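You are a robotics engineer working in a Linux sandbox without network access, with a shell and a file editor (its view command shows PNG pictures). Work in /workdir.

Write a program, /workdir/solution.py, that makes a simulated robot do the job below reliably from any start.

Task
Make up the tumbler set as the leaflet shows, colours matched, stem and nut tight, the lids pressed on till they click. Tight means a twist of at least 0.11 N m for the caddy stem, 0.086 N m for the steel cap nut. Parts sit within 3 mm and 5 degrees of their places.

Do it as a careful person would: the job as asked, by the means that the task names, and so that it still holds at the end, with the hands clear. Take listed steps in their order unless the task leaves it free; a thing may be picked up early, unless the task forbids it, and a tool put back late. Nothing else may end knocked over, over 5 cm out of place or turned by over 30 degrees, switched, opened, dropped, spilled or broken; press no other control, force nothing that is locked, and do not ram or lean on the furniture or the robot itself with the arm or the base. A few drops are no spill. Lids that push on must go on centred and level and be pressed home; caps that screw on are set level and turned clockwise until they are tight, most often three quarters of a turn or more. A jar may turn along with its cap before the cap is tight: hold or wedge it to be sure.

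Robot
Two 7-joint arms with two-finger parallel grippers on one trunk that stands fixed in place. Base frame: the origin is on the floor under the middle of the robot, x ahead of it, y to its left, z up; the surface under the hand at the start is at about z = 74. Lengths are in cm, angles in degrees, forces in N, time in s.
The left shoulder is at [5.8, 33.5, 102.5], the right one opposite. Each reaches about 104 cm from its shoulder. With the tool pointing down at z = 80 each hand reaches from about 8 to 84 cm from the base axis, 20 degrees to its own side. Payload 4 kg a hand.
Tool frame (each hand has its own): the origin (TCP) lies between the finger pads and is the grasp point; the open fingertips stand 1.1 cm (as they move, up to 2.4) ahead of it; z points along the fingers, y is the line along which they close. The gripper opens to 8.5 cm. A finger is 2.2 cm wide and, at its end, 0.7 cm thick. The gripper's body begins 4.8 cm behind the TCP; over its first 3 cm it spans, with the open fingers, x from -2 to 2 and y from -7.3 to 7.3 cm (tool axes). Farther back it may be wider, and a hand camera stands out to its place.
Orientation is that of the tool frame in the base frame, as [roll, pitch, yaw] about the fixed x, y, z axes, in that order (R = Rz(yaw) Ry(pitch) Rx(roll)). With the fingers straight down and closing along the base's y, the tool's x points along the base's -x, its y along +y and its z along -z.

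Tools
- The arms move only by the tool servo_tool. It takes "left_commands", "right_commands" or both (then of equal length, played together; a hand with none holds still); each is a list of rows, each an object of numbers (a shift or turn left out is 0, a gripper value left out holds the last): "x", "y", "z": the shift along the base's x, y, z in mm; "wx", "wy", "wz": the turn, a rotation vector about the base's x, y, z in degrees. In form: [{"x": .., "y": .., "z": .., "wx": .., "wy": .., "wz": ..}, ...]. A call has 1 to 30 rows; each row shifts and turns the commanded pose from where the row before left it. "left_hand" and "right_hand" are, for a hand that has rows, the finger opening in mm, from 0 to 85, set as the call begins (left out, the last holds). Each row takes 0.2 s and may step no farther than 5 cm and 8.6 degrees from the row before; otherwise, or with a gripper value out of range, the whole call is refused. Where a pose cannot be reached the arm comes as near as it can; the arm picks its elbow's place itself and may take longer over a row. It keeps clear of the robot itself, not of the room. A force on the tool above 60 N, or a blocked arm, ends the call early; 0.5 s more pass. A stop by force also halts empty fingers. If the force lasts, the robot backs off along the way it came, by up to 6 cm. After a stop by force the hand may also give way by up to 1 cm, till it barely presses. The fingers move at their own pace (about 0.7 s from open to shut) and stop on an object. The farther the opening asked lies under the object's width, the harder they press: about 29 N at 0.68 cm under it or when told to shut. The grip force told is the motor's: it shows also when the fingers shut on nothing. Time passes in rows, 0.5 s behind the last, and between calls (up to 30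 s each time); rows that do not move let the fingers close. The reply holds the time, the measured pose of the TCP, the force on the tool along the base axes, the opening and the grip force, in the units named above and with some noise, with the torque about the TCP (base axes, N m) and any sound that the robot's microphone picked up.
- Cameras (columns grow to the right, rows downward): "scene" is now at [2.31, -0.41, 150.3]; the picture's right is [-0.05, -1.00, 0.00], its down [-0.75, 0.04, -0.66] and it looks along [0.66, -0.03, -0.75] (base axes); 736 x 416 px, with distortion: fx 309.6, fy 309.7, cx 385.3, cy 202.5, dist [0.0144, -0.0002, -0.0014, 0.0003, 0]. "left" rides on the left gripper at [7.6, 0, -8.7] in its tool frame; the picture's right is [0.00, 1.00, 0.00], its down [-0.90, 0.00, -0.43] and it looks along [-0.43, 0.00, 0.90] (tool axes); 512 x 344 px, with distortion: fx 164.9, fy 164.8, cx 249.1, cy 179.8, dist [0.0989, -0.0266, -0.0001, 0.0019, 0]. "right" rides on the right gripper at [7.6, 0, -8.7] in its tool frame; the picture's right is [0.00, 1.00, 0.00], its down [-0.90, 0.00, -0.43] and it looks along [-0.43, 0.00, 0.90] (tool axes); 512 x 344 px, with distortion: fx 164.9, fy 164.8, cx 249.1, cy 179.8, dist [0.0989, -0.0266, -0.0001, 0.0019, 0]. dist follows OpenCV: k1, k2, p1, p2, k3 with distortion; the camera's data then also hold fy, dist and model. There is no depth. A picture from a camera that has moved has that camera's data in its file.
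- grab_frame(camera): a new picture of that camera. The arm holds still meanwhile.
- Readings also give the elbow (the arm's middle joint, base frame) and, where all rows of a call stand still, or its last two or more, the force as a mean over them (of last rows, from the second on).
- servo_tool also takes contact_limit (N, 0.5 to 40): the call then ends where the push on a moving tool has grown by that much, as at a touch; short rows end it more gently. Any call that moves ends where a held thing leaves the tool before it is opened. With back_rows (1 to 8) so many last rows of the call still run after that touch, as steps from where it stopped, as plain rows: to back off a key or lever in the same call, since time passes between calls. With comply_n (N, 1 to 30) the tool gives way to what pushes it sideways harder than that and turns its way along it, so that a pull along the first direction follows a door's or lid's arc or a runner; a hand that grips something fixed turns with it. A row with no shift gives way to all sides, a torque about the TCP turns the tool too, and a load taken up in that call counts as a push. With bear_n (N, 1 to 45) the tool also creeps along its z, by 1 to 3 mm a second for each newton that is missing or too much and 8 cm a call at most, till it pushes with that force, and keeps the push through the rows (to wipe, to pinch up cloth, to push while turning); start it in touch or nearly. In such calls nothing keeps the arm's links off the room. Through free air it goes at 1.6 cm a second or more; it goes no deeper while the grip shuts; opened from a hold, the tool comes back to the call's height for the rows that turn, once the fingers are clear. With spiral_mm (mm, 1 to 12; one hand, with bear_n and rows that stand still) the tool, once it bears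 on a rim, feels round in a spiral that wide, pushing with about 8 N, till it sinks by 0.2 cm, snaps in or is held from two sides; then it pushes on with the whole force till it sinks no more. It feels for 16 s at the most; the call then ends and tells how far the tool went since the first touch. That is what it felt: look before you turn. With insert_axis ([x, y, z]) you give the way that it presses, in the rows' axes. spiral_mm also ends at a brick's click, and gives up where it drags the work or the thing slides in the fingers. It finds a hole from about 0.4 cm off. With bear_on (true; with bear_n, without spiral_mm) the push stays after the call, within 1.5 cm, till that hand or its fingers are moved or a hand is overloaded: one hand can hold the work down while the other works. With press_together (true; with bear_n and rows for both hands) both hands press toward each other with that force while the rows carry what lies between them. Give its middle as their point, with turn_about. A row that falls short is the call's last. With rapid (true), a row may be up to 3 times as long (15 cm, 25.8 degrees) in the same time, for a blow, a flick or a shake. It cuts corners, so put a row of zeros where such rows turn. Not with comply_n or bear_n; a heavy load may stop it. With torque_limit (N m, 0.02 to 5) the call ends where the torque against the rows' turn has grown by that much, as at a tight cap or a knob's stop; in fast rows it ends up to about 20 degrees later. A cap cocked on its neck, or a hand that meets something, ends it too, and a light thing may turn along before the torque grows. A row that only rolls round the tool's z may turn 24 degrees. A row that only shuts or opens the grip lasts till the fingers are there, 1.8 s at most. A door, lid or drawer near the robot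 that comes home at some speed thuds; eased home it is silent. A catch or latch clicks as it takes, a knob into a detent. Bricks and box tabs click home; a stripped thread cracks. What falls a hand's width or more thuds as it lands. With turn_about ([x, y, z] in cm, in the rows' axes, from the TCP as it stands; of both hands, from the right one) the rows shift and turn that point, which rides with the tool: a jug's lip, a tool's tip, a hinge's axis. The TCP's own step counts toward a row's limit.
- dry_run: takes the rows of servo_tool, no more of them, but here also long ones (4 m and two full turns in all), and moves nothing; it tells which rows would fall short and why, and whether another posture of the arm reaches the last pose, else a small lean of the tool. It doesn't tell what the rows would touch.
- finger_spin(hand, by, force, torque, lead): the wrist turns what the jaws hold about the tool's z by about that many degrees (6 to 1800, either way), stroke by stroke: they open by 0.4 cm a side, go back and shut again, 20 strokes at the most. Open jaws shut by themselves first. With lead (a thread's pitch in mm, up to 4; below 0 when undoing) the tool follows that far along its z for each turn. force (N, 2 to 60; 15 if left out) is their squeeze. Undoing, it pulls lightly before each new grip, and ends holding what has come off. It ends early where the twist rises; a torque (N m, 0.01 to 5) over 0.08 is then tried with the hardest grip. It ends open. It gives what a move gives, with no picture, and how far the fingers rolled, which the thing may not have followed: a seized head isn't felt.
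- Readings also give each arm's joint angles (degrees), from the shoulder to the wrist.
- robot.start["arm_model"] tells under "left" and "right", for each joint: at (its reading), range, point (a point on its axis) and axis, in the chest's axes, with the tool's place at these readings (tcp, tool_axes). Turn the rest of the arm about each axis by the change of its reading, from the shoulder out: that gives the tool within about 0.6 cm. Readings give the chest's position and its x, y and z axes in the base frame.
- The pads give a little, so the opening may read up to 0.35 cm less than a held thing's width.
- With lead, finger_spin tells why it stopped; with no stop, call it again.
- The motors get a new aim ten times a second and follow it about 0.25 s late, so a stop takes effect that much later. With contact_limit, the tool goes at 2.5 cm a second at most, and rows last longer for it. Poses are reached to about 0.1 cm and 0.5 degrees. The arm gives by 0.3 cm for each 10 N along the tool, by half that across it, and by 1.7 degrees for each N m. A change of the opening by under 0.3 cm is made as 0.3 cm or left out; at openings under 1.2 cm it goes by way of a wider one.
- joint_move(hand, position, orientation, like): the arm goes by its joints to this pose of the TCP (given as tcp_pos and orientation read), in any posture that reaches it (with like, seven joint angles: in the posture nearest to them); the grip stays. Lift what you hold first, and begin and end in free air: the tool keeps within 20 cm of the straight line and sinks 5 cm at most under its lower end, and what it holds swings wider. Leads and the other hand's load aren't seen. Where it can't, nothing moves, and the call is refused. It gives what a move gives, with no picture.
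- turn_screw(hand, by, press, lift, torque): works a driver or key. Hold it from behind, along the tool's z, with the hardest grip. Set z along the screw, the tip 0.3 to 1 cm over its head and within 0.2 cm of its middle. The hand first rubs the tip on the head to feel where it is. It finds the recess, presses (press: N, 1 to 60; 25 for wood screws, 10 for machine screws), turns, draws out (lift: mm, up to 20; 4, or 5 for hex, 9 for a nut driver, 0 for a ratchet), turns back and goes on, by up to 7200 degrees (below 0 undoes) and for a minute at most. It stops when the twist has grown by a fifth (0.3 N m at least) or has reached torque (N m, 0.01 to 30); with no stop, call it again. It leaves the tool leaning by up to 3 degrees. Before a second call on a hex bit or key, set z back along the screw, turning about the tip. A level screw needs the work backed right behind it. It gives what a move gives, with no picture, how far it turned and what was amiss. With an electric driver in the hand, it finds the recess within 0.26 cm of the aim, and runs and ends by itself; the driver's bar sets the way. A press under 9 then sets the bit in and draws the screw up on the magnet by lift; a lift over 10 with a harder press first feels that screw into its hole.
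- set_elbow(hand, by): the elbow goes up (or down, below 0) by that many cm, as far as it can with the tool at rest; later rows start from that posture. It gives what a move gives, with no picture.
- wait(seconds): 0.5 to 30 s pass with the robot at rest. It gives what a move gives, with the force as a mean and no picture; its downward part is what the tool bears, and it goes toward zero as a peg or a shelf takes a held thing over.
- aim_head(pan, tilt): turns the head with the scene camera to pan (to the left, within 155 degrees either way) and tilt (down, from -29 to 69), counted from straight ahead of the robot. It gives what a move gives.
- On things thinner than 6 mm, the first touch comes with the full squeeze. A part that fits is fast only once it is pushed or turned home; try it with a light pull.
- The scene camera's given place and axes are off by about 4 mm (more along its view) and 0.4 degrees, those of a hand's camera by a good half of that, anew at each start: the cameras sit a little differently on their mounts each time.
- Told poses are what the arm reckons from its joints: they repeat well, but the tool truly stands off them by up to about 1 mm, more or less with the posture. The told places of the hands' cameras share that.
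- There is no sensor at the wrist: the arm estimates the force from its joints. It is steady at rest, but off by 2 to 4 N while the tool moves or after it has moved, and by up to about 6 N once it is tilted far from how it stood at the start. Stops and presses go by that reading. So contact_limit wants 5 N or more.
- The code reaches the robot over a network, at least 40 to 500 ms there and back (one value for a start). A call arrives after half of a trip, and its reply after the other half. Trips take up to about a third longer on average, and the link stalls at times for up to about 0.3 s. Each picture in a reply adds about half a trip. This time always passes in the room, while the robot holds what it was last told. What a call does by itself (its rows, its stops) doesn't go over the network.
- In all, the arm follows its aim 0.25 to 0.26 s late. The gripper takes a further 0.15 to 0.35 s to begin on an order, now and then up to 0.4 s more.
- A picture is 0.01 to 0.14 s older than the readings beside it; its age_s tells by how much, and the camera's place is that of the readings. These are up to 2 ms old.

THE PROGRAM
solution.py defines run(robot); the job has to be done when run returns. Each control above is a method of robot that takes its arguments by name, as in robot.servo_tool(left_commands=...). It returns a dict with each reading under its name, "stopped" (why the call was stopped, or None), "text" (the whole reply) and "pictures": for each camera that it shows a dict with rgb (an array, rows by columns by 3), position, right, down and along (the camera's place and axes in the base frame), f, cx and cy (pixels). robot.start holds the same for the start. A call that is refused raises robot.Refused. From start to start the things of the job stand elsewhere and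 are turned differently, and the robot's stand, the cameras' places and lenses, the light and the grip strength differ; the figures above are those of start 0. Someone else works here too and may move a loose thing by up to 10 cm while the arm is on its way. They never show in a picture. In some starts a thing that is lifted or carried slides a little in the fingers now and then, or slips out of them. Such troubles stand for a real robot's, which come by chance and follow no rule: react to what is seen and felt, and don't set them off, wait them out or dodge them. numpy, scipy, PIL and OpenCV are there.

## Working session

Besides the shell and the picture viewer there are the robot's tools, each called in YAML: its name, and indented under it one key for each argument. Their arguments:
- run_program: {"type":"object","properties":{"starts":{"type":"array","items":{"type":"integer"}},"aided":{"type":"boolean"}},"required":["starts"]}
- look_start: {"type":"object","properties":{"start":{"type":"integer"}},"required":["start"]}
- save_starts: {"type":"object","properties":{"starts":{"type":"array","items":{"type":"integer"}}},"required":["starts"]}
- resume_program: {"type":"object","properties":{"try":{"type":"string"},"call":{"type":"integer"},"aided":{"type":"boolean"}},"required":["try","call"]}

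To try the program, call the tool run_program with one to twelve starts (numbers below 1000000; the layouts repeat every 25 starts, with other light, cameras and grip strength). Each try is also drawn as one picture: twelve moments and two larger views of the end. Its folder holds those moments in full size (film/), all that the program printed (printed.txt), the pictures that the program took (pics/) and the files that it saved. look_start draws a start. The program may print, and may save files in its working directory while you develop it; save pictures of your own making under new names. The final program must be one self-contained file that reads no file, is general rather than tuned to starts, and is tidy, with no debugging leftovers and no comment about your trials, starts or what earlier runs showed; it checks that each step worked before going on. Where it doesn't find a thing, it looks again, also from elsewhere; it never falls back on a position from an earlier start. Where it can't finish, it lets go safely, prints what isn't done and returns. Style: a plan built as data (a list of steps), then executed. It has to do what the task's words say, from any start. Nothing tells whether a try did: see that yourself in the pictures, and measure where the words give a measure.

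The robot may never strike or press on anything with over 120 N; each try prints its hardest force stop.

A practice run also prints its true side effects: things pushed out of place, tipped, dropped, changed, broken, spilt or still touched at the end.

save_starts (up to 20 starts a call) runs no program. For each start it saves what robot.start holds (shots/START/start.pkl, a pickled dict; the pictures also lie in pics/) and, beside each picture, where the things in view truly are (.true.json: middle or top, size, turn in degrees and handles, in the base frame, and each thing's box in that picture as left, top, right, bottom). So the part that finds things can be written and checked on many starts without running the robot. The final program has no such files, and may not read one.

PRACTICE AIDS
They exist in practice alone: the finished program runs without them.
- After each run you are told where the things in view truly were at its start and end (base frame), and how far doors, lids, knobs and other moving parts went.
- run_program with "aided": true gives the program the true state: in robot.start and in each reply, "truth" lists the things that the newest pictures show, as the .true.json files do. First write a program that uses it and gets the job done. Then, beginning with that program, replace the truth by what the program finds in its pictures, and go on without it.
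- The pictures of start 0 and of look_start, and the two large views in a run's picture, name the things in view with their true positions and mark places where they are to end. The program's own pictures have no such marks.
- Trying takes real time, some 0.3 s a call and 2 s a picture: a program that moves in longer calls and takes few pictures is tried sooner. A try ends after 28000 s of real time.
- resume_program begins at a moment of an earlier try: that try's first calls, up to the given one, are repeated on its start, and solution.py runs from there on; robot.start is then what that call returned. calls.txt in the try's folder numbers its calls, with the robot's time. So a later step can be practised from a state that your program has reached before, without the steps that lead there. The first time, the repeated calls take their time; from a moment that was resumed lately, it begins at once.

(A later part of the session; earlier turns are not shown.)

```bash
cd /workdir && cat src/60_job.py
```

```text
# ----------------------------------------------------------------------------------------------
# How the parts are handled
# ----------------------------------------------------------------------------------------------

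@dataclass(frozen=True)
class Fitting:
    """How a kind of part is held and where it goes.

    The jaws take it by `diameter`, or by up to `give` less, between the heights `lowest` and `top`, with one of the `leans`.
    When fitted, its foot is `seat` above the caddy's top, having gone `depth` into or over the part of the kind
    `base`. Until it is screwed or pressed home, it stands `proud` of its seat.
    """
    diameter: float
    lowest: float
    top: float
    leans: tuple
    seat: float
    depth: float
    base: str = None
    proud: float = 0.0
    give: float = 0.0

    def hold_at(self, height, bite, lean):
        """The part's pose in the tool frame when the fingertips go `bite` past a height on its axis."""
        return Stance.aimed(UP * height, tip_reach(self.diameter) - bite, 0, lean).pose.inverse()

    def hold(self, lean):
        """The usual hold at a lean."""
        tips = self.lowest + 1.1 * abs(math.sin(math.radians(lean)))
        bite = min(1.5, (self.top - tips) / 2 / math.cos(math.radians(lean)))
        return self.hold_at(tips + bite * math.cos(math.radians(lean)), bite, lean)

    def odd_holds(self, part):
        """For each lean and height, the holds that get enough of the part between the pads, as (worth, hold)."""
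        ends = [z for radius, *ends in part.shape.sections if radius > part.shape.radius - 0.25 for z in ends]
        bottom, top, tip = min(ends), max(ends), tip_reach(self.diameter)
        core, skin = UP * np.arange(bottom + 0.05, top, 0.1)[:, None], replace(part, pose=Pose(np.zeros(3))).skin()
        levels = [(bottom + top) / 2 + steps(1, 0.33)] if top - bottom < 3 else np.arange(top - 1.8, 1.5, -2.7)[:, None]
        for lean, heights in product(steps(180 if part.pose.tilt > 110 else 130, 10), levels):
            holds = []
            for height, bite in grid(heights, BITES):
                hold = self.hold_at(height, bite, lean)
                along, _, ahead = hold.place(core).T
                pinched = (abs(along) < 1.0) & (ahead < tip - 0.15) & (ahead > tip - 3)
                if (pinched.sum() > 3 and hold.place(skin)[:, 2].min() > -4.3
                        and any(clears(part, hold, sign * part.pose.tilt) for sign in (1, -1))):
                    firm = min(0.1 * pinched.sum(), 1.6) + 0.6 * min(tip - ahead[pinched].mean(), 1.3)
                    holds.append((firm - 0.3 * abs(along[pinched].mean()) - abs(lean) / 60
                                  - abs(height - (bottom + top) / 2) / 15, hold))
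            yield sorted(holds, key=lambda entry: -entry[0])

    def serves(self, hold):
        """Whether a hold is fit for putting the part in: it leans about as usual and leaves the foot free."""
        lowest = hold.local(hand_corners(self.diameter)[:8])[:, 2].min()
        return min(self.leans) - 14 < lean_of(hold) < max(self.leans) + 8 and lowest > min(self.lowest, self.depth) - 0.3


FITTINGS = {
    "stem": Fitting(1.8, 11.7, 15.0, (0, 8, 15, 25), -0.1, 1.2, proud=0.5),
    "grip": Fitting(4.4, 0.3, 1.8, (0, 10, 20), 14.9, 2.9, "stem"),
    "nut": Fitting(1.94, 0.4, 1.3, (0,), 16.7, 1.1, "stem", proud=0.6),
    "boot": Fitting(5.0, 1.2, 2.6, (12, 18, 24), -1.0, 1.0, give=1.6),
    "tumbler": Fitting(4.2, 6.5, 9.5, (10, 18, 26, 0), -0.6, 2.2, "boot"),
    "lid": Fitting(4.4, 0.65, 1.7, (0, 8, 15, 22), 8.2, 0.7, "tumbler", proud=0.1),
    "straw": Fitting(1.2, 11.0, 14.2, (20, 10, 30, 0, -10, 40, 55), -0.1, 10.0, "lid", give=0.4),
}
BITES = (1.3, 0.9, 0.45, 0.2, -0.1, -0.35, -0.6)
THREADS = {"stem": (0.125, 1330), "nut": (0.1, 2030)}  # pitch, and the degrees for which the thread surely runs free
SCREW_PRESS = 8.0
STROKE, LONG_STEP, SHORT_STEP = 270.0, 90.0, 16.0
CUP_PRESSES, LID_PRESSES = (12, 20), (20, 30, 38, 45)
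PRESSING_WIDTH = 1.3
MISSES = ((0, 0), (0, 0), (-0.15, 0), (0.15, 0), (0, 0.15), (0, -0.15), (-0.33, 0), (0.33, 0))  # along and across the pads
SLACK, TIGHT_SLACK = 1.8, 1.0
LIFT = 4.0
HOVER = 1.5
CLEAR_HEIGHT = 90.0
ELBOW_ROOM = 14.0
PARKED = (42.0, 52.0, 104.0)
PARKED_JOINTS = (-75, 34, -79, 89, 33, 84, 130)
USUAL_ROLL = 130.0
WORKING_X = 58.0
CALIBRATION_VIEWS = ((12, 0, 5), (5, 0, 30), (7, 55, 10), (7, 110, 0))


def reaches(room, arm, stances, width, rise, target, roll=USUAL_ROLL):
    """Those of the stances to which a hand can come down by `rise`, as (merit, stance), the best first.

    A good one has room round the hand and within its reach, shows the target to the camera, and is near the `roll`.
    """
    found = []
    for stance in stances:
        if abs(stance.lean) > 85 or abs(stance.bank) > 31:
            continue
        ease = min(arm.chain.ease(stance), arm.chain.ease(stance.raised(rise + 1)))
        if ease > 0 and abs(arm.chain.roll(stance)) < 162:
            gaps = np.array([room.hand_gap(stance.raised(height), width) for height in np.linspace(0, rise, 4)])
            gap, above_floor = gaps.min(axis=0)
            if gap > 0.3 and above_floor > 0.12:
                sight = room.in_sight(target + 2 * ring(8), stance.raised(rise).pose.place(arm.seat.pos))
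                strain = abs(arm.chain.roll(stance) - roll) / 700 + abs(stance.bank) / 30
                found.append((min(gap, 1.6) + 0.15 * min(ease, 4) + sight - strain, stance))
    return sorted(found, key=lambda entry: -entry[0])


def opening(part):
    """How wide the jaws come for a part: narrowly if it has been studied, since it may lie close to something."""
    return FITTINGS[part.kind].diameter + (TIGHT_SLACK if part.studied else SLACK)


def clears(part, hold, tilt):
    """Whether the hand stays off a level surface on which the held part rests at a tilt."""
    stance = Stance.holding(hold, part.shape.resting(np.zeros(3), 0, tilt), 0)
    return abs(stance.lean) < 75 and stance.pose.place(hand_corners(FITTINGS[part.kind].diameter))[:, 2].min() > 0.08


def resting_sides(part):
    """The sides on which a part may be set down, the most useful first."""
    return ("side", "foot") if part.kind == "straw" else ("foot", "side", "head")


def landing_tilts(part, hold, side):
    """The tilts from which a held part drops onto its foot, side or head, chosen to spare the hand a steep lean.

    A slender part is set down squarely, and on its foot only if the camera sees its length.
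    """
    lean, middle, slender = abs(lean_of(hold)), part.shape.height / 2, part.shape.slender
    tipping = max(math.degrees(math.atan2(radius, middle - bottom))
                  for radius, bottom, _ in part.shape.sections if bottom < middle)
    if side == "foot" and slender:
        tilts = [0.0] if lean_of(hold) > -25 else []
    elif side == "foot":
        tilts = sorted({np.clip(lean - 32, 0, share * tipping) for share in (0.45, 0.85)})
    elif side == "side":
        tilts = [part.shape.lying if slender else np.clip(lean - 50, 75, 105)] if lean > (35 if slender else 65) else []
    else:
        tilts = [180.0] if lean > 145 else []
    return [-math.copysign(tilt, lean_of(hold)) for tilt in tilts]


class Job:
    def __init__(self, robot):
        self.link = Link(robot)
        self.arms = [Arm(self.link, side) for side in ("left", "right")]
        self.bench = Bench()

    # -- moving about

    def way(self, arm, choices, rise):
        """The corners of a free way to `rise` above the first of the stances that a hand can get to, or None."""
        room, goals = self.bench.room(arm.load), [stance.raised(rise) for stance in choices]
        goals = [goal for goal in goals
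                 if arm.chain.ease(goal) > 0 and abs(arm.chain.roll(goal)) < 166 and room.gap(arm.hand, goal) > 0.05]
        return next(filter(None, (room.route(arm.hand, Stance.of(arm.aim), goal) for goal in goals[:4])), None)

    def go(self, arm, choices, rise=0.0):
        """Take a hand to `rise` above the first of the stances that it can get to; returns that stance."""
        for other in self.arms:
            if other is not arm or other.flipped and not other.load:
                self.park(other)
        corners = self.way(arm, choices, rise)
        LOG("route", arm.side, corners and [c.values.round().astype(int).tolist() for c in corners])
        if corners is None:
            raise Trouble(f"the {arm.side} hand finds no free way")
        arm.sweep(corners)
        arm.settle(corners[-1], within=0.3)
        return arm.near_turn(corners[-1].raised(-rise))

    def park(self, arm):
        """Take a hand aside, out of the other's way and the scene camera's view, and into its usual posture."""
        def follow_route(goal):
            corners = self.bench.room(arm.load).route(arm.hand, Stance.of(arm.aim), goal)
            if corners:
                arm.sweep(corners)

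        parked = Stance(np.array(PARKED) * [1, arm.chain.outward, 1], 180 + 45 * arm.chain.outward, 0)
        if arm.flipped and arm.pose.pos[2] < 99:
            follow_route(replace(arm.stance, pos=np.r_[arm.pose.pos[:2] - [3, 0], PARKED[2]], lean=0, bank=0))
        elif not arm.flipped and np.linalg.norm(arm.pose.pos - parked.pos) > 3:
            follow_route(parked)
        if arm.flipped or np.linalg.norm(arm.pose.pos - parked.pos) > 3:
            if arm.pose.pos[2] < 99:
                raise Trouble(f"the {arm.side} hand finds no way aside")
            arm.swing_to(parked, PARKED_JOINTS)

    def set_jaws(self, arm, widths, stance):
        """Set an empty hand to the first of some openings for which there is room, both here and at a stance."""
        room = self.bench.room()
        for width in widths:
            if all(min(room.hand_gap(at, width)) > 0.25 for at in (arm.stance, stance)):
                return arm.jaws(width)

    def nearest_arm(self, place):
        return min(self.arms, key=lambda arm: flat(arm.pose.pos - place))

    def arm_for(self, place):
        """The arm that holds something, else the one on whose side a place is."""
        return min(self.arms, key=lambda arm: (not arm.load, flat(arm.chain.shoulder - place)))

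    # -- looking over the table

    def scene_view(self):
        for arm in self.arms:
            self.park(arm)
        return View(self.link.picture("scene"))

    def survey(self):
        """Take in the whole table from the head."""
        bench = self.bench = Bench()
        view = self.scene_view()
        caddy = find_caddy(view)
        if caddy is None:
            raise Trouble("the caddy is not to be seen")
        bench.caddy.pose = caddy.pose
        bench.caddy.colours = ring_colours(view, bench.caddy)
        for arm in self.arms:
            tray = find_tray(view, bench.caddy, arm.chain.outward)
            if tray:
                bench.trays[arm.side] = tray
        bench.search(view)
        bench.fill_stands()

    def calibrate(self, arm):
        """Find how the hand's camera sits on its mount, from several views of the caddy's rings."""
        caddy, views = self.bench.caddy, []
        inward = unit((arm.chain.shoulder - caddy.pose.pos) * [1, 1, 0])
        for height, swing, lean in CALIBRATION_VIEWS:
            self.go(arm, [Stance(caddy.pose.pos + back * inward + UP * height, 180 + arm.chain.outward * swing, lean)
                          for back in (2, 5, 8, 11)])
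            views.append(arm.look())
        fit = measure_mount(views, caddy)
        LOG("calibrate", arm.side, fit.pose.pos - caddy.pose.pos, round(fit.support, 2))
        if fit.support < 0.8:
            raise Trouble("the caddy's rings are not where they were seen")
        arm.mount, arm.balance = views[0].told.inverse() @ views[0].pose, views[0].balance
        return Pose(np.r_[fit.pose.pos[:2], CADDY_TOP], turn(UP * fit.pose.yaw))

    def look_down(self, arm, y):
        """A view of the table from high above a place along it."""
        self.go(arm, [Stance(np.array([x, y + aside * arm.chain.outward, 100.0]), 180 + 15 * arm.chain.outward, 12)
                      for aside, x in grid([0, 8, 16], [63, 58, 53])])
        return arm.look()

    def look_over(self, arm):
        """Look down on an arm's side of the table and place what stands there."""
        bench = self.bench
        tray = bench.trays.get(arm.side)
        middle = tray.pos[1] if tray else bench.caddy.pose.pos[1] + 28 * arm.chain.outward
        view = self.look_down(arm, middle)
        tray = find_tray(view, bench.caddy, arm.chain.outward)
        if tray:
            bench.trays[arm.side] = tray
        for part in bench.loose():
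            if part.kind not in ("straw", "pin") and not part.studied and abs(part.pose.pos[1] - middle) < 30:
                bench.sighted(view, part, 1.8)
        bench.note_moves(view)
        bench.search(view)
        return view

    def get_bearings(self):
        """Find the kit, calibrate the hand cameras on it, and draw the caddy near."""
        left, right = self.arms
        self.survey()
        bench, pose = self.bench, self.calibrate(right)
        shift = pose.pos - bench.caddy.pose.pos
        for part in bench.loose():
            part.pose = part.pose.shifted(shift)
        bench.trays = {side: tray.shifted(shift) for side, tray in bench.trays.items()}
        bench.caddy.pose = pose
        view = self.look_over(right)
        bench.fill_stands()
        bench.part("nut").pose = bench.glinting(view)
        self.draw_caddy_near(right)
        self.calibrate(left)
        self.look_over(left)
        LOG("missing", [part.name for part in bench.parts if part.pose is None])

    def check_caddy(self, arm):
        view = arm.look()
        if not self.bench.caddy_sighted(view):
            raise Trouble("the caddy is not where it was")
        return view

    def draw_caddy_near(self, arm):
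        """Pinch the wood between the near wells and slide the caddy to where the hands reach over it upright."""
        caddy = self.bench.caddy

        def pinch():
            return Stance.aimed(caddy.pose.place([-4.4, 0, -0.7]), tip_reach(4.1), 180 + caddy.pose.yaw, lean)

        if caddy.pose.pos[0] < WORKING_X + 1.5:
            return
        lean = 20 if caddy.parts else 0
        arm.jaws(5.3)
        self.go(arm, [pinch()], LIFT)
        self.check_caddy(arm)
        stance, shift = pinch(), np.array([WORKING_X - caddy.pose.pos[0], 0, 0])
        arm.settle(stance.raised(1.5), 0.15)
        arm.glide(stance, 0.5, contact_limit=8)
        arm.jaws(3.3)
        arm.glide(stance.shifted(shift), 0.8)
        arm.jaws(5.3)
        caddy.move_to(caddy.pose.shifted(shift))
        arm.settle(stance.shifted(shift).raised(5), 0.3)
        self.check_caddy(arm)

    # -- finding what has gone from its place

    def lookouts(self, part):
        """Views of the table: from above where a part was last seen or the caddy, over each side, and from the head."""
        place = self.bench.caddy.pose.pos if part.last_seen is None else part.last_seen
< truncated lines 314-649 >
...port + 0.15)
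            fit = far if far.support > max(fit.support + 0.2, 0.55) and far.points >= 50 else fit
        if fit.good:
            part.pose, arm.hold = fit.pose, tool.inverse() @ fit.pose
        return fit

    def let_go(self, arm, foot, width=None):
        """Open the jaws and leave the part standing on a place; without one, it has to be found again."""
        part, arm.load = arm.load, None
        part.lose()
        if foot is not None:
            part.pose = Pose(foot)
        arm.jaws(width or opening(part))

    def put_down(self, arm, suits=lambda pose: True):
        """Set the held part down on a free spot, if possible upright and in a pose that suits."""
        def suitable(spot, tilt, stances):
            return suits(part.shape.resting(spot, stances[0].azimuth, tilt) if part.shape.slender else Pose(spot))

        part = arm.load
        landings = (landing for side in resting_sides(part) for fussy in (True, False)
                    for landing in islice(self.landings(arm, part, arm.hold, side), 40) if not fussy or suitable(*landing))
        spot, tilt, stances = next((landing for landing in landings if self.way(arm, landing[2], HOVER)), [None] * 3)
        if spot is None:
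            raise Trouble(f"there is no place to set the {part.name} down")
        azimuth = self.go(arm, stances, HOVER).azimuth
        self.measure_load(arm, arm.look(), slid=True)
        stance = Stance.holding(arm.hold, part.shape.resting(spot, azimuth, tilt), azimuth)
        LOG("put down", part.name, spot, round(tilt), stance.values, low=True)
        arm.settle(stance.raised(HOVER), 0.15)
        arm.glide(stance.raised(-0.8), 0.1, contact_limit=5)
        part.pose = arm.pose @ arm.hold
        self.let_go(arm, np.r_[part.pose.pos[:2], spot[2]] if abs(tilt) < 30 and part.kind != "nut" else None)
        arm.rise(LIFT)

    # -- fitting

    def fitted(self, kind, well):
        """The part of a kind that is fitted at a well, or in the middle if that is None."""
        caddy = self.bench.caddy
        middle = caddy.pose.pos if well is None else caddy.pose.place(WELLS[well])
        return next((part for part in caddy.parts if part.kind == kind and flat(part.pose.pos - middle) < 2), None)

    def seat(self, kind, well):
        """Where the foot of a part is to end."""
        fitting, caddy = FITTINGS[kind], self.bench.caddy
        if fitting.base in SNUG:
            base = self.fitted(fitting.base, well)
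            middle = base.pose.place(UP * (fitting.seat + fitting.depth - FITTINGS[base.kind].seat))
        else:
            middle = caddy.pose.pos if well is None else caddy.pose.place(WELLS[well])
        return np.r_[middle[:2], CADDY_TOP + fitting.seat]

    def part_for(self, kind, well):
        """The loose part that belongs at a well; of the straws, one that is in hand or astray, else the leftmost."""
        bench = self.bench
        if kind != "straw":
            return bench.part(kind, None if well is None else bench.caddy.colours[well])
        straws = [straw for straw in bench.of_kind(kind) if straw not in bench.caddy.parts]
        return max(straws, key=lambda straw: (any(arm.load is straw for arm in self.arms),
                                              straw.studied or straw in bench.lost(),
                                              straw.pose.pos[1] if straw.pose else -math.inf))

    def measure_fitted(self, view, part, spread):
        """Measure a fitted part near its pose; returns whether it shows there."""
        freedom = Freedom((spread, spread, spread, 0.5, 0.5, 0.001))
        fit = measure([view], part, part.pose, freedom, self.bench.things(part), search=spread)
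        LOG("fitted", part.name, fit.pose.pos - part.pose.pos, round(fit.pose.tilt, 1), round(fit.support, 2), fit.points, low=fit.support < 0.55 or np.linalg.norm(fit.pose.pos - part.pose.pos) > 0.25)
        if fit.good:
            part.pose = fit.pose
        return fit.good

    def line_up(self, arm, well, azimuth, miss):
        """Measure the held part and its seat, and hold it just over that seat, off by `miss`."""
        part, fitting, view = arm.load, FITTINGS[arm.load.kind], arm.look()
        base = fitting.base and self.fitted(fitting.base, well)
        self.measure_load(arm, view, slid=True)
        if fitting.base in CUPS and self.bench.knocked_out(view, base):
            raise Trouble(f"the {base.name} has left its seat")
        if not self.bench.caddy_sighted(view):
            raise Trouble("the caddy is not where it was")
        if fitting.base in SNUG:
            self.measure_fitted(view, base, 0.08)
        seated = Stance.holding(arm.hold, Pose(self.seat(part.kind, well) + turn(UP * azimuth)[:, :2] @ miss), azimuth)
        arm.settle(seated.raised(fitting.depth + 0.4))
        return seated

    def lower(self, arm, seated):
        """Lower the held part onto its seat; returns whether it went in, and if not, lifts it again.

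        The grip has so little play on the rod that it may have to feel for it. A cup that has begun to go in and
        binds is pushed on, since it would take a boot along if it were lifted. A part that meets nothing has missed,
        except for a straw, which would have met the lid.
        """
        def short():
            return arm.pose.pos[2] - seated.pos[2] - fitting.proud

        part, fitting = arm.load, FITTINGS[arm.load.kind]
        entered = seated.raised(max(fitting.depth - 1.0, fitting.proud - 0.5))
        if not arm.glide(entered, 0.15, contact_limit=6)["stopped"] and fitting.depth > 1.5:
            arm.glide(seated.raised(-0.4), 0.4, contact_limit=6)
        if part.kind == "grip" and short() > 0.8:
            arm.stay(2, bear_n=8, spiral_mm=8, insert_axis=[0, 0, -1])
        for force in CUP_PRESSES if part.kind in CUPS else ():
            if 0.25 < short() < fitting.depth - 0.22:
                LOG("push on", part.name, round(short(), 2), force, low=True)
                arm.stay(8, bear_n=force, insert_axis=[0, 0, -1])
        LOG("lower", part.name, round(short(), 2), low=not -0.2 < short() < 0.2)
        if (short() > -0.3 or part.kind == "straw") and short() < min((fitting.depth - fitting.proud) / 2, 0.8):
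            return True
        arm.rise(fitting.depth - fitting.proud - short() + HOVER)
        return False

    def insert(self, arm, well, rise):
        """Take the held part to its seat, leave it there, and see that it is in."""
        part = arm.load
        leaving = self.leavings(arm, part, arm.hold, self.seat(part.kind, well), rise, roll=arm.read("joint angles")[6])
        azimuth = self.go(arm, [stance for _, stance in leaving], rise).azimuth
        if not any(self.lower(arm, self.line_up(arm, well, azimuth, miss)) for miss in MISSES):
            self.put_down(arm)
            raise Trouble(f"the {part.name} does not go in")
        self.let_go(arm, self.seat(part.kind, well) + UP * FITTINGS[part.kind].proud)
        arm.rise(3.0)
        if part.kind != "nut" and not self.measure_fitted(arm.look(), part, 0.15):
            part.lose()
            raise Trouble(f"the {part.name} is not in its seat")

    def fit(self, kind, well=None):
        """Bring a part to its seat; if the part that it goes into has been knocked out, that one first."""
        part, rise, base = self.part_for(kind, well), FITTINGS[kind].depth + HOVER, FITTINGS[kind].base
        if base and not self.fitted(base, well):
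            self.fit(base, well)
        arm = self.fetch(part, self.seat(kind, well), rise)
        if arm:
            self.insert(arm, well, rise)
        self.bench.caddy.parts.append(part)

    def press_lid(self, well):
        """Press on the middle of a lid with the fingertips until it clicks."""
        lid = self.fitted("lid", well)
        arm = self.nearest_arm(lid.pose.pos)
        top = lid.pose.place(UP * lid.shape.height)
        stances = [Stance.aimed(top, tip_reach(PRESSING_WIDTH), azimuth, lean)
                   for lean in (0, 8, 16) for azimuth in range(0, 360, 10)]
        stances = [stance.shifted(-1.1 * np.sign(stance.lean) * stance.pose.rot[:, 0]) for stance in stances]
        room = self.bench.room(lid, self.fitted("tumbler", well))
        found = reaches(room, arm, stances, PRESSING_WIDTH, 2.0, top, arm.read("joint angles")[6])
        arm.jaws(PRESSING_WIDTH)
        stance = self.go(arm, [entry[1] for entry in sorted(found, key=lambda entry: 0.04 * entry[1].lean - entry[0])], 2.0)
        self.check_caddy(arm)
        stance = stance.shifted(lid.pose.place(UP * lid.shape.height) - top)
        arm.settle(stance.raised(0.6), 0.15)
        arm.glide(stance.raised(-0.5), 0.15, contact_limit=5)
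        short = arm.pose.pos[2] - stance.pos[2]
        for force in LID_PRESSES if abs(short) < 0.4 else ():
            if lid.clicked:
                break
            lid.clicked = "snap" in arm.stay(4, bear_n=force, insert_axis=[0, 0, -1])["text"]
            LOG("press", lid.name, round(short, 2), force, arm.read("force"), lid.clicked, low=lid.clicked)
        arm.rise(3.0)
        if not lid.clicked:
            raise Trouble(f"the {lid.name} does not click")

    # -- screwing

    def regrip(self, arm, part):
        """Wind the open hand back, and take the part on the caddy's middle again, upright and pressing on it."""
        def stance(rise):
            foot = self.bench.caddy.pose.pos + UP * (fitting.seat + rise)
            return Stance.holding(fitting.hold(0), Pose(foot), arm.stance.azimuth)

        fitting = FITTINGS[part.kind]
        arm.glide(stance(1.1 + fitting.proud))
        arm.spin(150 + arm.chain.outward * arm.read("joint angles")[6])
        self.check_caddy(arm)
        arm.settle(stance(0.1))
        arm.spin(-8)
        arm.jaws(0)
        if arm.width < fitting.diameter - 0.5:
            self.bench.caddy.parts.remove(part)
            part.pose, part.last_seen = None, self.bench.caddy.pose.pos
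        if abs(arm.width - fitting.diameter) > 0.3:
            arm.jaws(fitting.diameter + SLACK)
            raise Trouble(f"the {part.name} is not on its thread")
        arm.stay(3, bear_n=SCREW_PRESS)

    def stroke(self, arm, part):
        """Turn the held part clockwise, in short steps once the thread's free run is over, until something else gives.

        Returns how far the hand turned and what gave: "caddy" if that turned along, "grip" if the jaws slipped
        (at which the hand sinks faster than the thread), else None.
        """
        caddy, fitting, (pitch, free_run) = self.bench.caddy, FITTINGS[part.kind], THREADS[part.kind]
        yaw, turned, heights = caddy.pose.yaw, 0.0, [arm.pose.pos[2]]
        while turned < STROKE - SHORT_STEP:
            step = np.clip(free_run - part.turned, SHORT_STEP, min(LONG_STEP, STROKE - turned))
            azimuth = arm.stance.azimuth
            arm.spin(-step, bear_n=SCREW_PRESS, torque_limit=0.5)
            step_made = max((azimuth - arm.stance.azimuth + 10) % 360 - 10, 5)
            turned, part.turned = turned + step_made, part.turned + step_made
            heights = (heights[-5:] if step == SHORT_STEP else heights[-1:]) + [arm.pose.pos[2] + pitch * turned / 360]
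            proud = max(fitting.proud - pitch * part.turned / 360, 0)
            part.pose = Pose(caddy.pose.pos + UP * (fitting.seat + proud))
            self.check_caddy(arm)
            LOG("   turned", round(part.turned), round(heights[0] - heights[-1], 2), round(wrap(yaw - caddy.pose.yaw), 1), arm.read("wrist_torque")[2], arm.width, arm.read("grasp_force"))
            if wrap(yaw - caddy.pose.yaw) > 4:
                return turned, "caddy"
            if heights[0] - heights[-1] > (0.1 if step == SHORT_STEP else 0.2):
                return turned, "grip"
        return turned, None

    def screw_down(self, kind):
        """Turn a part on its thread until it is tight.

        The wrist's torque reading is too rough to tell. But it takes about twice the asked twist to make the
        pressed-down caddy turn along, or to make the hardest grip slip; a slip counts once it comes again at once.
        """
        if not self.fitted(kind, None):
            self.fit(kind)
        part, fitting, slipped = self.fitted(kind, None), FITTINGS[kind], False
        if part.pose.pos[0] > WORKING_X + 4:
            self.draw_caddy_near(self.nearest_arm(part.pose.pos))
        stances = [Stance.holding(fitting.hold(0), Pose(part.pose.pos), azimuth) for azimuth in range(0, 360, 30)]
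        arm = max(self.arms, key=lambda arm: min(arm.chain.ease(stances[0].raised(3)), 2)
                  - flat(arm.pose.pos - part.pose.pos) / 100)
        arm.jaws(fitting.diameter + SLACK)
        if flat(arm.pose.pos - part.pose.pos) > 2:
            self.go(arm, sorted(stances, key=lambda stance: abs(arm.chain.roll(stance))), LIFT)
        for _ in range(16):
            self.regrip(arm, part)
            turned, gave = self.stroke(arm, part)
            arm.jaws(fitting.diameter + SLACK)
            arm.rise(1.0)
            LOG("stroke", kind, round(part.turned), gave, low=gave)
            if gave == "caddy" or gave and slipped and turned < 7 * SHORT_STEP:
                break
            slipped = gave == "grip"
        else:
            raise Trouble(f"the {kind} does not get tight")
        arm.rise(3.0)
        if part.turned < THREADS[kind][1]:
            raise Trouble(f"the {kind} binds before it is down on its seat")
        part.pose = Pose(self.seat(kind, None))

    # -- getting clear

    def back_off(self):
        """Let go of anything that is not a load, and lift the hands clear; high if it is not known where a thing is."""
        for arm in self.arms:
            arm.aim = arm.pose
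            if not arm.load and arm.read("grasp_force") > 5 and arm.width > 0.2:
                arm.jaws(min(arm.width + SLACK, OPEN))
            if self.bench.room(arm.load).gap(arm.hand, arm.stance) < 1.5 and arm.chain.ease(arm.stance.raised(3)) > 0:
                arm.rise(3.0)
            roll = arm.read("joint angles")[6]
            unwound = replace(arm.stance, azimuth=arm.stance.azimuth + arm.chain.outward * math.copysign(30, roll))
            if abs(roll) > 168 and self.bench.room(arm.load).gap(arm.hand, unwound) > 1.0:
                arm.glide(unwound)
            rise = CLEAR_HEIGHT - arm.pose.pos[2]
            if (self.bench.lost() or self.bench.caddy.missed) and rise > 1:
                self.go(arm, [Stance.of(arm.aim).raised(share * rise) for share in (1, 0.7, 0.4, 0)])

    def recover(self):
        """Get ready to try a step again."""
        self.back_off()
        if self.bench.caddy.missed:
            self.find_caddy_again()

    def withdraw(self):
        """Set down whatever a hand still holds, and take both hands aside."""
        for arm in self.arms:
            if arm.load:
                self.put_down(arm)
        for arm in self.arms:
            self.park(arm)
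```

```bash
cd /workdir && sed -n 312,652p src/60_job.py
```

```text
        """Views of the table: from above where a part was last seen or the caddy, over each side, and from the head."""
        place = self.bench.caddy.pose.pos if part.last_seen is None else part.last_seen
        yield self.look_down(self.arm_for(place), place[1])
        for arm in self.arms:
            yield self.look_over(arm)
        yield self.scene_view()

    def viewpoints(self, arm, place, azimuth, height):
        """Easy stances, about so high above a place, from which a hand sees it from about an azimuth; the best first.

        The lower the hand, the more it leans, so as to see things from the side.
        """
        stances = [Stance.aimed(place, (height + more) / math.cos(math.radians(lean)), azimuth + swing, lean)
                   for more, swing, lean in grid([0, 5, 10], steps(30, 15), steps(30, 15))]
        stances = [stance for stance in stances if arm.chain.ease(stance) > 1.5 and abs(arm.chain.roll(stance)) < 145]
        found = reaches(self.bench.room(), arm, stances, OPEN, 0, place)
        found.sort(key=lambda entry: entry[1].pos[2] / 15 + abs(entry[1].lean - (15 if height > 7 else 30)) / 80 - entry[0])
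        return [stance for _, stance in found]

    def look_round(self, place, height):
        """The arm that best gets round a place, and its views from up to three sides."""
        def sides_for(arm):
            sides = (self.viewpoints(arm, place, 180 + side * arm.chain.outward, height) for side in (0, 120, -120))
            return list(filter(None, sides))

        arm, sides = max(((arm, sides_for(arm)) for arm in self.arms),
                         key=lambda entry: len(entry[1]) - flat(entry[0].chain.shoulder - place) / 200)
        views = []
        for choices in sides:
            if self.way(arm, choices, 0):
                self.go(arm, choices)
                if arm.width < OPEN - 0.3:
                    arm.jaws(OPEN)
                views.append(arm.look())
        return arm, views

    def tell_ends(self, arm, part, views):
        """Make sure which end of a cup is open, if need be by looking along it, and put its pose right."""
        others = self.bench.things(part)
        for along in sorted((part.pose.axis, -part.pose.axis), key=lambda along: along[0]):
            if abs(top_is_open(views, part, others)) < 0.05:
                choices = self.viewpoints(arm, part.middle + along * part.shape.height / 2, bearing_of(along), 6)
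                if choices:
                    self.go(arm, choices)
                    views.append(arm.look())
        LOG("   ends", round(top_is_open(views, part, others), 2), len(views), low=True)
        if top_is_open(views, part, others) < 0:
            part.pose = measure_anyhow(views, part, [part.flipped], others).pose

    def study(self, part, place):
        """Look at a place from several sides and measure the part there, however it lies; returns whether it is there."""
        guess, height, views = Pose(place), part.shape.height + 3, []
        for _ in range(2):
            arm, more = self.look_round(place, max(height, 6 if part.kind == "nut" else 8))
            views += more
            if not views:
                return False
            fit = self.bench.measure_fallen(views, part, place, guess)
            found = replace(part, pose=fit.pose)
            LOG("study", part.name, place, found.middle, fit.pose.axis, round(fit.support, 2), fit.points, len(views), low=True)
            if not fit.good or flat(found.middle - place) < 3.5 and part.kind != "straw":
                break
            guess, place = fit.pose, np.r_[found.middle[:2], place[2]]
            height = found.skin()[:, 2].max() + 4 - place[2]
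        if not (fit.good and fit.support > 0.55 and self.bench.room().admits(found, views)):
            return False
        part.pose, part.studied = fit.pose, True
        if part.kind in CUPS:
            self.tell_ends(arm, part, views)
        elif part.kind == "grip" and fit.pose.tilt > 90:
            part.pose = part.flipped
        return True

    def find(self, part, seat=None):
        """Look for a part that has no pose: on its seat if it was last seen over that, then wherever its colour shows.

        The nut may have stayed anywhere on the grip. It shows badly on its thread, but is felt there when it is gripped.
        """
        bench, tried = self.bench, []
        if seat is not None and part.last_seen is not None and part.last_seen[2] > seat[2]:
            apart = flat(part.last_seen - seat)
            if apart < (4 if part.kind == "nut" else 2) and self.study(part, seat):
                return
            if apart < 2 and part.kind == "nut":
                part.pose = Pose(seat + UP * FITTINGS[part.kind].proud)
                return
        for view in self.lookouts(part):
            bench.note_moves(view)
            for place in bench.likely_places(view, part):
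                if part.pose is None and all(flat(place - other) > 3 for other in tried):
                    tried.append(place)
                    self.study(part, place)
            if part.pose:
                return

    def find_caddy_again(self):
        bench = self.bench
        view = self.look_down(self.arm_for(bench.caddy.pose.pos), bench.caddy.pose.pos[1])
        if not bench.caddy_sighted(view):
            before, found = bench.caddy.pose, find_caddy(view)
            bench.caddy.move_to(found.pose if found else before)
            if not bench.caddy_sighted(view):
                bench.caddy.move_to(before)
                raise Trouble("the caddy is not to be found")

    # -- picking up and putting down

    def reachable(self, arm, part, stances, width, place, rise, roll):
        """Those of the stances at which a hand can take or leave a part on a place, as (merit, stance), the best first."""
        stacked = [other for other in self.bench.parts if other.pose and flat(other.pose.pos - place) < 1.0]
        return reaches(self.bench.room(part, *stacked), arm, stances, width, rise,
                       place + UP * min(FITTINGS[part.kind].top, rise), roll)

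    def takings(self, arm, part, hold, pose, roll=USUAL_ROLL):
        """The reachable stances, all round its axis, that get a hold on a part at a pose."""
        level = turn(UP * bearing_of(pose.axis)) @ turn([0, pose.tilt, 0])
        stances = [Stance.of(Pose(pose.pos, level @ turn(UP * spin)) @ hold.inverse()) for spin in range(0, 360, 10)]
        return self.reachable(arm, part, stances, opening(replace(part, studied=part.studied and pose is part.pose)),
                              pose.pos, LIFT, roll)

    def leavings(self, arm, part, hold, place, rise, tilt=0.0, roll=USUAL_ROLL):
        """The reachable stances in which a held part touches down on a place."""
        stances = [Stance.holding(hold, part.shape.resting(place, azimuth, tilt), azimuth) for azimuth in range(0, 360, 10)]
        return self.reachable(arm, part, stances, FITTINGS[part.kind].diameter + SLACK, place, rise, roll)

    def landings(self, arm, part, hold, side):
        """The ways in which a hand can set a part down on one of its sides, as (free spot, tilt, stances).

        A part that is laid down does not point away from the robot, so that it can be stood up from there.
        """
        def lies_well(stance):
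            lying = part.shape.resting(spot + UP, bearing_of((stance.pose @ hold).axis), 90)
            return lying.axis[0] < 0.35 and room.part_gap(replace(part, pose=lying)) > 0.95

        room, tilts = self.bench.room(part), landing_tilts(part, hold, side)
        spots = self.free_spots(part, min(part.shape.height / 2, 4.5) if side == "side" else 0) if tilts else []
        for tilt, spot in product(tilts, spots[:20] + spots[20::6]):
            stances = [stance for _, stance in self.leavings(arm, part, hold, spot + 0.3 * UP, HOVER, tilt)
                       if side != "side" or lies_well(stance)]
            if side == "side" and part.shape.slender:
                yield from ((spot, tilt, [stance]) for stance in stances[::3])
            elif len(stances) > 1:
                yield spot, tilt, stances

    def free_spots(self, part, reach):
        """Level places with room for a part, or for a thing of some reach, those handiest for both arms first."""
        bench, room, reach = self.bench, self.bench.room(part), max(reach, part.shape.radius, 2.0)
        spots = grid(np.arange(52.0, 76, 2), bench.caddy.pose.pos[1] + np.arange(-44.0, 45, 2), [0])
        spots[:, 2] = room.floor(spots)
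        level = np.all([room.floor(spots + (reach + 1.5) * spoke) == spots[:, 2] for spoke in ring(12)], axis=0)
        tall = room.points[room.points[:, 2] > TRAY_RIM + 0.1]
        return sorted((spot for spot in spots[level & (spots[:, 2] <= TRAY_FLOOR)]
                       if flat(tall - spot).min() > reach + 2.5 and flat(room.points - spot).min() > reach + 1.5),
                      key=lambda spot: max(flat(spot - arm.chain.shoulder) for arm in self.arms))

    def can_carry(self, arm, part, hold, take, leave):
        hand = Hand(arm.chain, FITTINGS[part.kind].diameter, part, hold)
        return self.bench.room(part).route(hand, take.raised(LIFT), leave) is not None

    def choose_grasp(self, part, pose, goal, rise):
        """The arm, the hold and its stances that take a part from a pose straight to `rise` above a place; or None.

        It is a usual hold, unless the part is slender and has fallen over.
        """
        fitting, fallen, choices = FITTINGS[part.kind], part.shape.slender and pose.tilt > 20, []
        holds = [(-0.12 * rank, fitting.hold(lean)) for rank, lean in enumerate(fitting.leans)]
        if fallen:
            holds += [(worth - 3, hold) for group in fitting.odd_holds(replace(part, pose=pose))
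                      for worth, hold in group[:2] if fitting.serves(hold)]
        for arm, (worth, hold) in product(self.arms, holds):
            leaving = self.takings(arm, part, hold, pose) and self.leavings(arm, part, hold, goal, rise)
            taking = leaving and self.takings(arm, part, hold, pose, arm.chain.roll(leaving[0][1]))
            if len(taking) > (0 if fallen else 1) and len(leaving) > 1:
                choices.append((worth + taking[:2][-1][0] + leaving[1][0], arm, hold, taking, leaving[0][1]))
        for _, arm, hold, taking, leave in sorted(choices, key=lambda choice: -choice[0])[:4]:
            if self.can_carry(arm, part, hold, taking[0][1], leave.raised(rise)):
                return arm, hold, [stance for _, stance in taking]
        return None

    def best_taking(self, arm, part, holds):
        """The first of a few of these holds that a hand can get on a part, as (merit, arm, hold, stances); or None."""
        for worth, hold in holds[::len(holds) // 6 + 1]:
            taking = self.takings(arm, part, hold, part.pose)
            if taking:
                return worth + taking[0][0] - abs(taking[0][1].lean) / 90, arm, hold, [stance for _, stance in taking]
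        return None

    def choose_detour(self, part):
        """The arm, any hold and its stances that take a part to a free spot, if possible to stand there; or None."""
        fitting = FITTINGS[part.kind]
        usual, odd = [[(-lean / 80, fitting.hold(lean))] for lean in (0, 10, 20, 30)], list(fitting.odd_holds(part))
        for groups, side in [(groups, side) for side in resting_sides(part) for groups in (usual, odd)]:
            groups = [[(worth, hold) for worth, hold in holds
                       if any(clears(part, hold, tilt) for tilt in landing_tilts(part, hold, side))] for holds in groups]
            choices = filter(None, (self.best_taking(arm, part, holds) for holds in groups for arm in self.arms))
            for _, arm, hold, stances in sorted(choices, key=lambda choice: -choice[0])[:12]:
                ends = (leavings[0].raised(HOVER) for *_, leavings in islice(self.landings(arm, part, hold, side), 2))
                if any(self.can_carry(arm, part, hold, stances[0], end) for end in ends):
                    return arm, hold, stances
        return None

    def sight_before_taking(self, arm, part):
        """Measure a part from just above it; returns whether it is still at its place. If it is in doubt, it is lost."""
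        bench, view, before = self.bench, arm.look(), part.pose
        bench.note_moves(view, part)
        if part.studied:
            freedom = Freedom((0.2, 0.2, 0.05, 1, 1, 1), pivot=UP * part.shape.height / 2)
            fit = measure([view], part, before, freedom, bench.things(part))
            part.pose, seen = fit.pose if fit.good else before, fit.support > 0.3 or fit.points < 20
        elif part.kind == "straw":
            fit = measure([view], part, before, Freedom((1, 1, 0.001, 2, 2, 0.001)), bench.things(part), 0.5)
            part.pose, seen = fit.pose, fit.good
        else:
            support = bench.sighted(view, part) or bench.sighted(view, part, 11.0, 0.75)
            seen = support > (0 if part.kind == "nut" or flat(part.pose.pos - before.pos) > 1.0 else 0.5)
        LOG("sight", part.name, part.pose.pos - before.pos, round(part.pose.tilt, 1), round(locals().get("support") or locals().get("fit", Fit(0, 0, 0)).support, 2), low=flat(part.pose.pos - before.pos) > 0.6 or not seen)
        if not seen:
            part.lose()
        return seen and flat(part.pose.pos - before.pos) < 1.0

    def grip(self, arm, part, stance):
        """Come down to a stance and shut the jaws on a part."""
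        fitting = FITTINGS[part.kind]
        arm.jaws(opening(part))
        arm.glide(stance.raised(0.5), 0.6, contact_limit=10)
        if arm.pose.pos[2] > stance.pos[2] + 0.9:
            part.lose()
            raise Trouble(f"the fingers met something on their way to the {part.name}")
        arm.settle(stance)
        arm.jaws(0)
        LOG("grip", part.name, arm.side, stance.values, arm.width, arm.read("grasp_force"), low=part.studied)
        if not fitting.diameter - fitting.give - 0.45 < arm.width < fitting.diameter + 0.3:
            part.misread += (part.pose,)
            part.lose()
            raise Trouble(f"the jaws missed the {part.name}")

    def grip_crosswise(self, arm, part, hold, stance):
        """Grip a part anew at right angles, which centres it between the pads both ways; returns the new stance."""
        part.pose = stance.pose @ hold
        arm.jaws(opening(part))
        arm.rise(LIFT)
        stances = [other for _, other in self.takings(arm, part, hold, part.pose, arm.read("joint angles")[6])]
        stances.sort(key=lambda other: abs(other.pose.rot[:, 1] @ stance.pose.rot[:, 1]) // 0.25)
        stance = self.go(arm, stances, LIFT)
        self.grip(arm, part, stance)
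        return stance

    def pick(self, part, arm, hold, stances):
        """Take a part from one of the stances and lift it, unless it turns out to have been moved."""
        fitting, before = FITTINGS[part.kind], part.pose
        self.set_jaws(arm, (OPEN, opening(part)), stances[0].raised(LIFT))
        stance = self.go(arm, stances, LIFT)
        if not self.sight_before_taking(arm, part):
            return
        stance = arm.near_turn(Stance.of(part.pose @ before.inverse() @ stance.pose))
        spread = (0.2, 0.03, 0.2, 0.3, 2.0) if part.studied else (0.3, 0.03, 0.001, 0.001, 0.001)
        self.grip(arm, part, stance)
        if part.kind == "nut" and abs(lean_of(hold)) < 1:
            jaws, stance = stance.pose.rot[:, 1], self.grip_crosswise(arm, part, hold, stance)
            spread = (0.03 + 0.3 * abs(jaws @ stance.pose.rot[:, 1]), 0.03, 0.001, 0.001, 0.001)
        part.squash = min(1.0, (arm.width + 0.1) / fitting.diameter) if part.kind == "boot" else 1.0
        arm.load, arm.hold, arm.held_width, part.turned = part, arm.pose.inverse() @ stance.pose @ hold, arm.width, 0.0
        arm.hold.pos[1] = 0.0
        fit = self.measure_load(arm, arm.look(), spread, slid=part.studied)
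        if part.studied and fit.support < 0.28 and fit.points >= 40:
            self.let_go(arm, None, opening(part))
            raise Trouble(f"the {part.name} is not between the pads as it should be")
        arm.play(stance.line_to(stance.raised(1.0), 0.3) + stance.raised(1.0).line_to(stance.raised(LIFT), 0.6))

    def take(self, part, goal, rise, shifted):
        """Pick a part up, if possible so that it can go straight to the goal.

        If it is hemmed in, come down a little beside it, so that the jaws draw it clear; failing that, pick up a
        neighbour that is not among those `shifted` already.
        """
        pose, choice = part.pose, self.choose_grasp(part, part.pose, goal, rise)
        for aside in (0, 0.4, -0.4) if part.studied and 60 < pose.tilt < 120 else (0,):
            part.pose = pose.shifted(aside * unit(np.cross(UP, pose.axis)))
            choice, part.pose = choice or self.choose_detour(part), pose
        if choice:
            return self.pick(part, *choice)
        for other in sorted(self.bench.loose(part, *shifted), key=lambda other: flat(other.middle - part.middle)):
            if other.kind in FITTINGS and not other.shape.slender and flat(other.middle - part.middle) < ELBOW_ROOM - 2:
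                choice = self.choose_detour(other)
                if choice:
                    return self.pick(other, *choice)
        part.lose()
        raise Trouble(f"neither hand can take the {part.name}")

    def can_deliver(self, arm, goal, rise):
        """Whether a hand holds its part in a way that is fit for putting it in, and can get to the goal with it."""
        return (FITTINGS[arm.load.kind].serves(arm.hold)
                and self.way(arm, [stance for _, stance in self.leavings(arm, arm.load, arm.hold, goal, rise)], rise))

    def fetch(self, part, goal, rise):
        """Get a part into a hand that can take it to the goal and return that arm; None if it turns out to be there."""
        shifted = []
        for _ in range(20):
            arm = next((arm for arm in self.arms if arm.load), None)
            if arm and arm.load is not part:
                shifted.append(arm.load)
                self.put_down(arm, lambda pose: part.pose is None or flat(pose.pos - part.middle) > ELBOW_ROOM)
            elif arm and self.can_deliver(arm, goal, rise):
                return arm
            elif arm:
                self.put_down(arm, lambda pose: self.choose_grasp(part, pose, goal, rise))
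            elif part.pose is None:
                self.find(part, goal)
                if part.pose is None:
                    raise Trouble(f"the {part.name} is not to be found")
            elif self.bench.lost():
                other = self.bench.lost()[0]
                self.find(other)
                other.last_seen = None
            elif np.linalg.norm(part.pose.pos - goal - UP * FITTINGS[part.kind].proud) < 0.4 and part.pose.tilt < 4:
                return None
            else:
                self.take(part, goal, rise, shifted)
        raise Trouble(f"the {part.name} does not get into a hand")

    def measure_load(self, arm, view, spread=(0.1, 0.03, 0.1, 0.3, 1.0), slid=False):
        """Measure how the held part sits between the pads: along them, across them, in height and in tilt.

        If it may have `slid`, it is also looked for farther from where it sat; but not a straw, which is seen too much
        along its length for that.
        """
        part, tool = arm.load, view.hand[0]
        across = tool.rot[:, 1]
        axes = np.array([np.cross(across, part.pose.axis), across, part.pose.axis]).T
        freedom = Freedom(spread + (0.001,), axes, UP * part.pose.local(tool.pos)[2])
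        others = self.bench.things(part, self.bench.caddy)
        fit = measure([view], part, part.pose, freedom, others)
        LOG("load", part.name, round(fit.support, 2), fit.points, (fit.pose.pos - part.pose.pos) @ axes, round(fit.pose.tilt, 2), low=np.linalg.norm(fit.pose.pos - part.pose.pos) > 0.25 or not fit.good)
        if slid and part.kind != "straw":
            slides = grid(steps(0.9, 0.15), [0], np.arange(-1.5, 0.7, 0.15), [0], steps(16, 1), [0])
            start = best_match([view], part, part.pose, slides, freedom, others)[0]
            far = measure([view], part, start, replace(freedom, spread=(0.3, 0.03, 0.3, 0.3, 3, 0.001)), others)
            LOG("  far", round(far.support, 2), far.points, (far.pose.pos - part.pose.pos) @ axes, round(far.pose.tilt, 2), low=far.support > fit.support + 0.15)
            fit = far if far.support > max(fit.support + 0.2, 0.55) and far.points >= 50 else fit
        if fit.good:
            part.pose, arm.hold = fit.pose, tool.inverse() @ fit.pose
```

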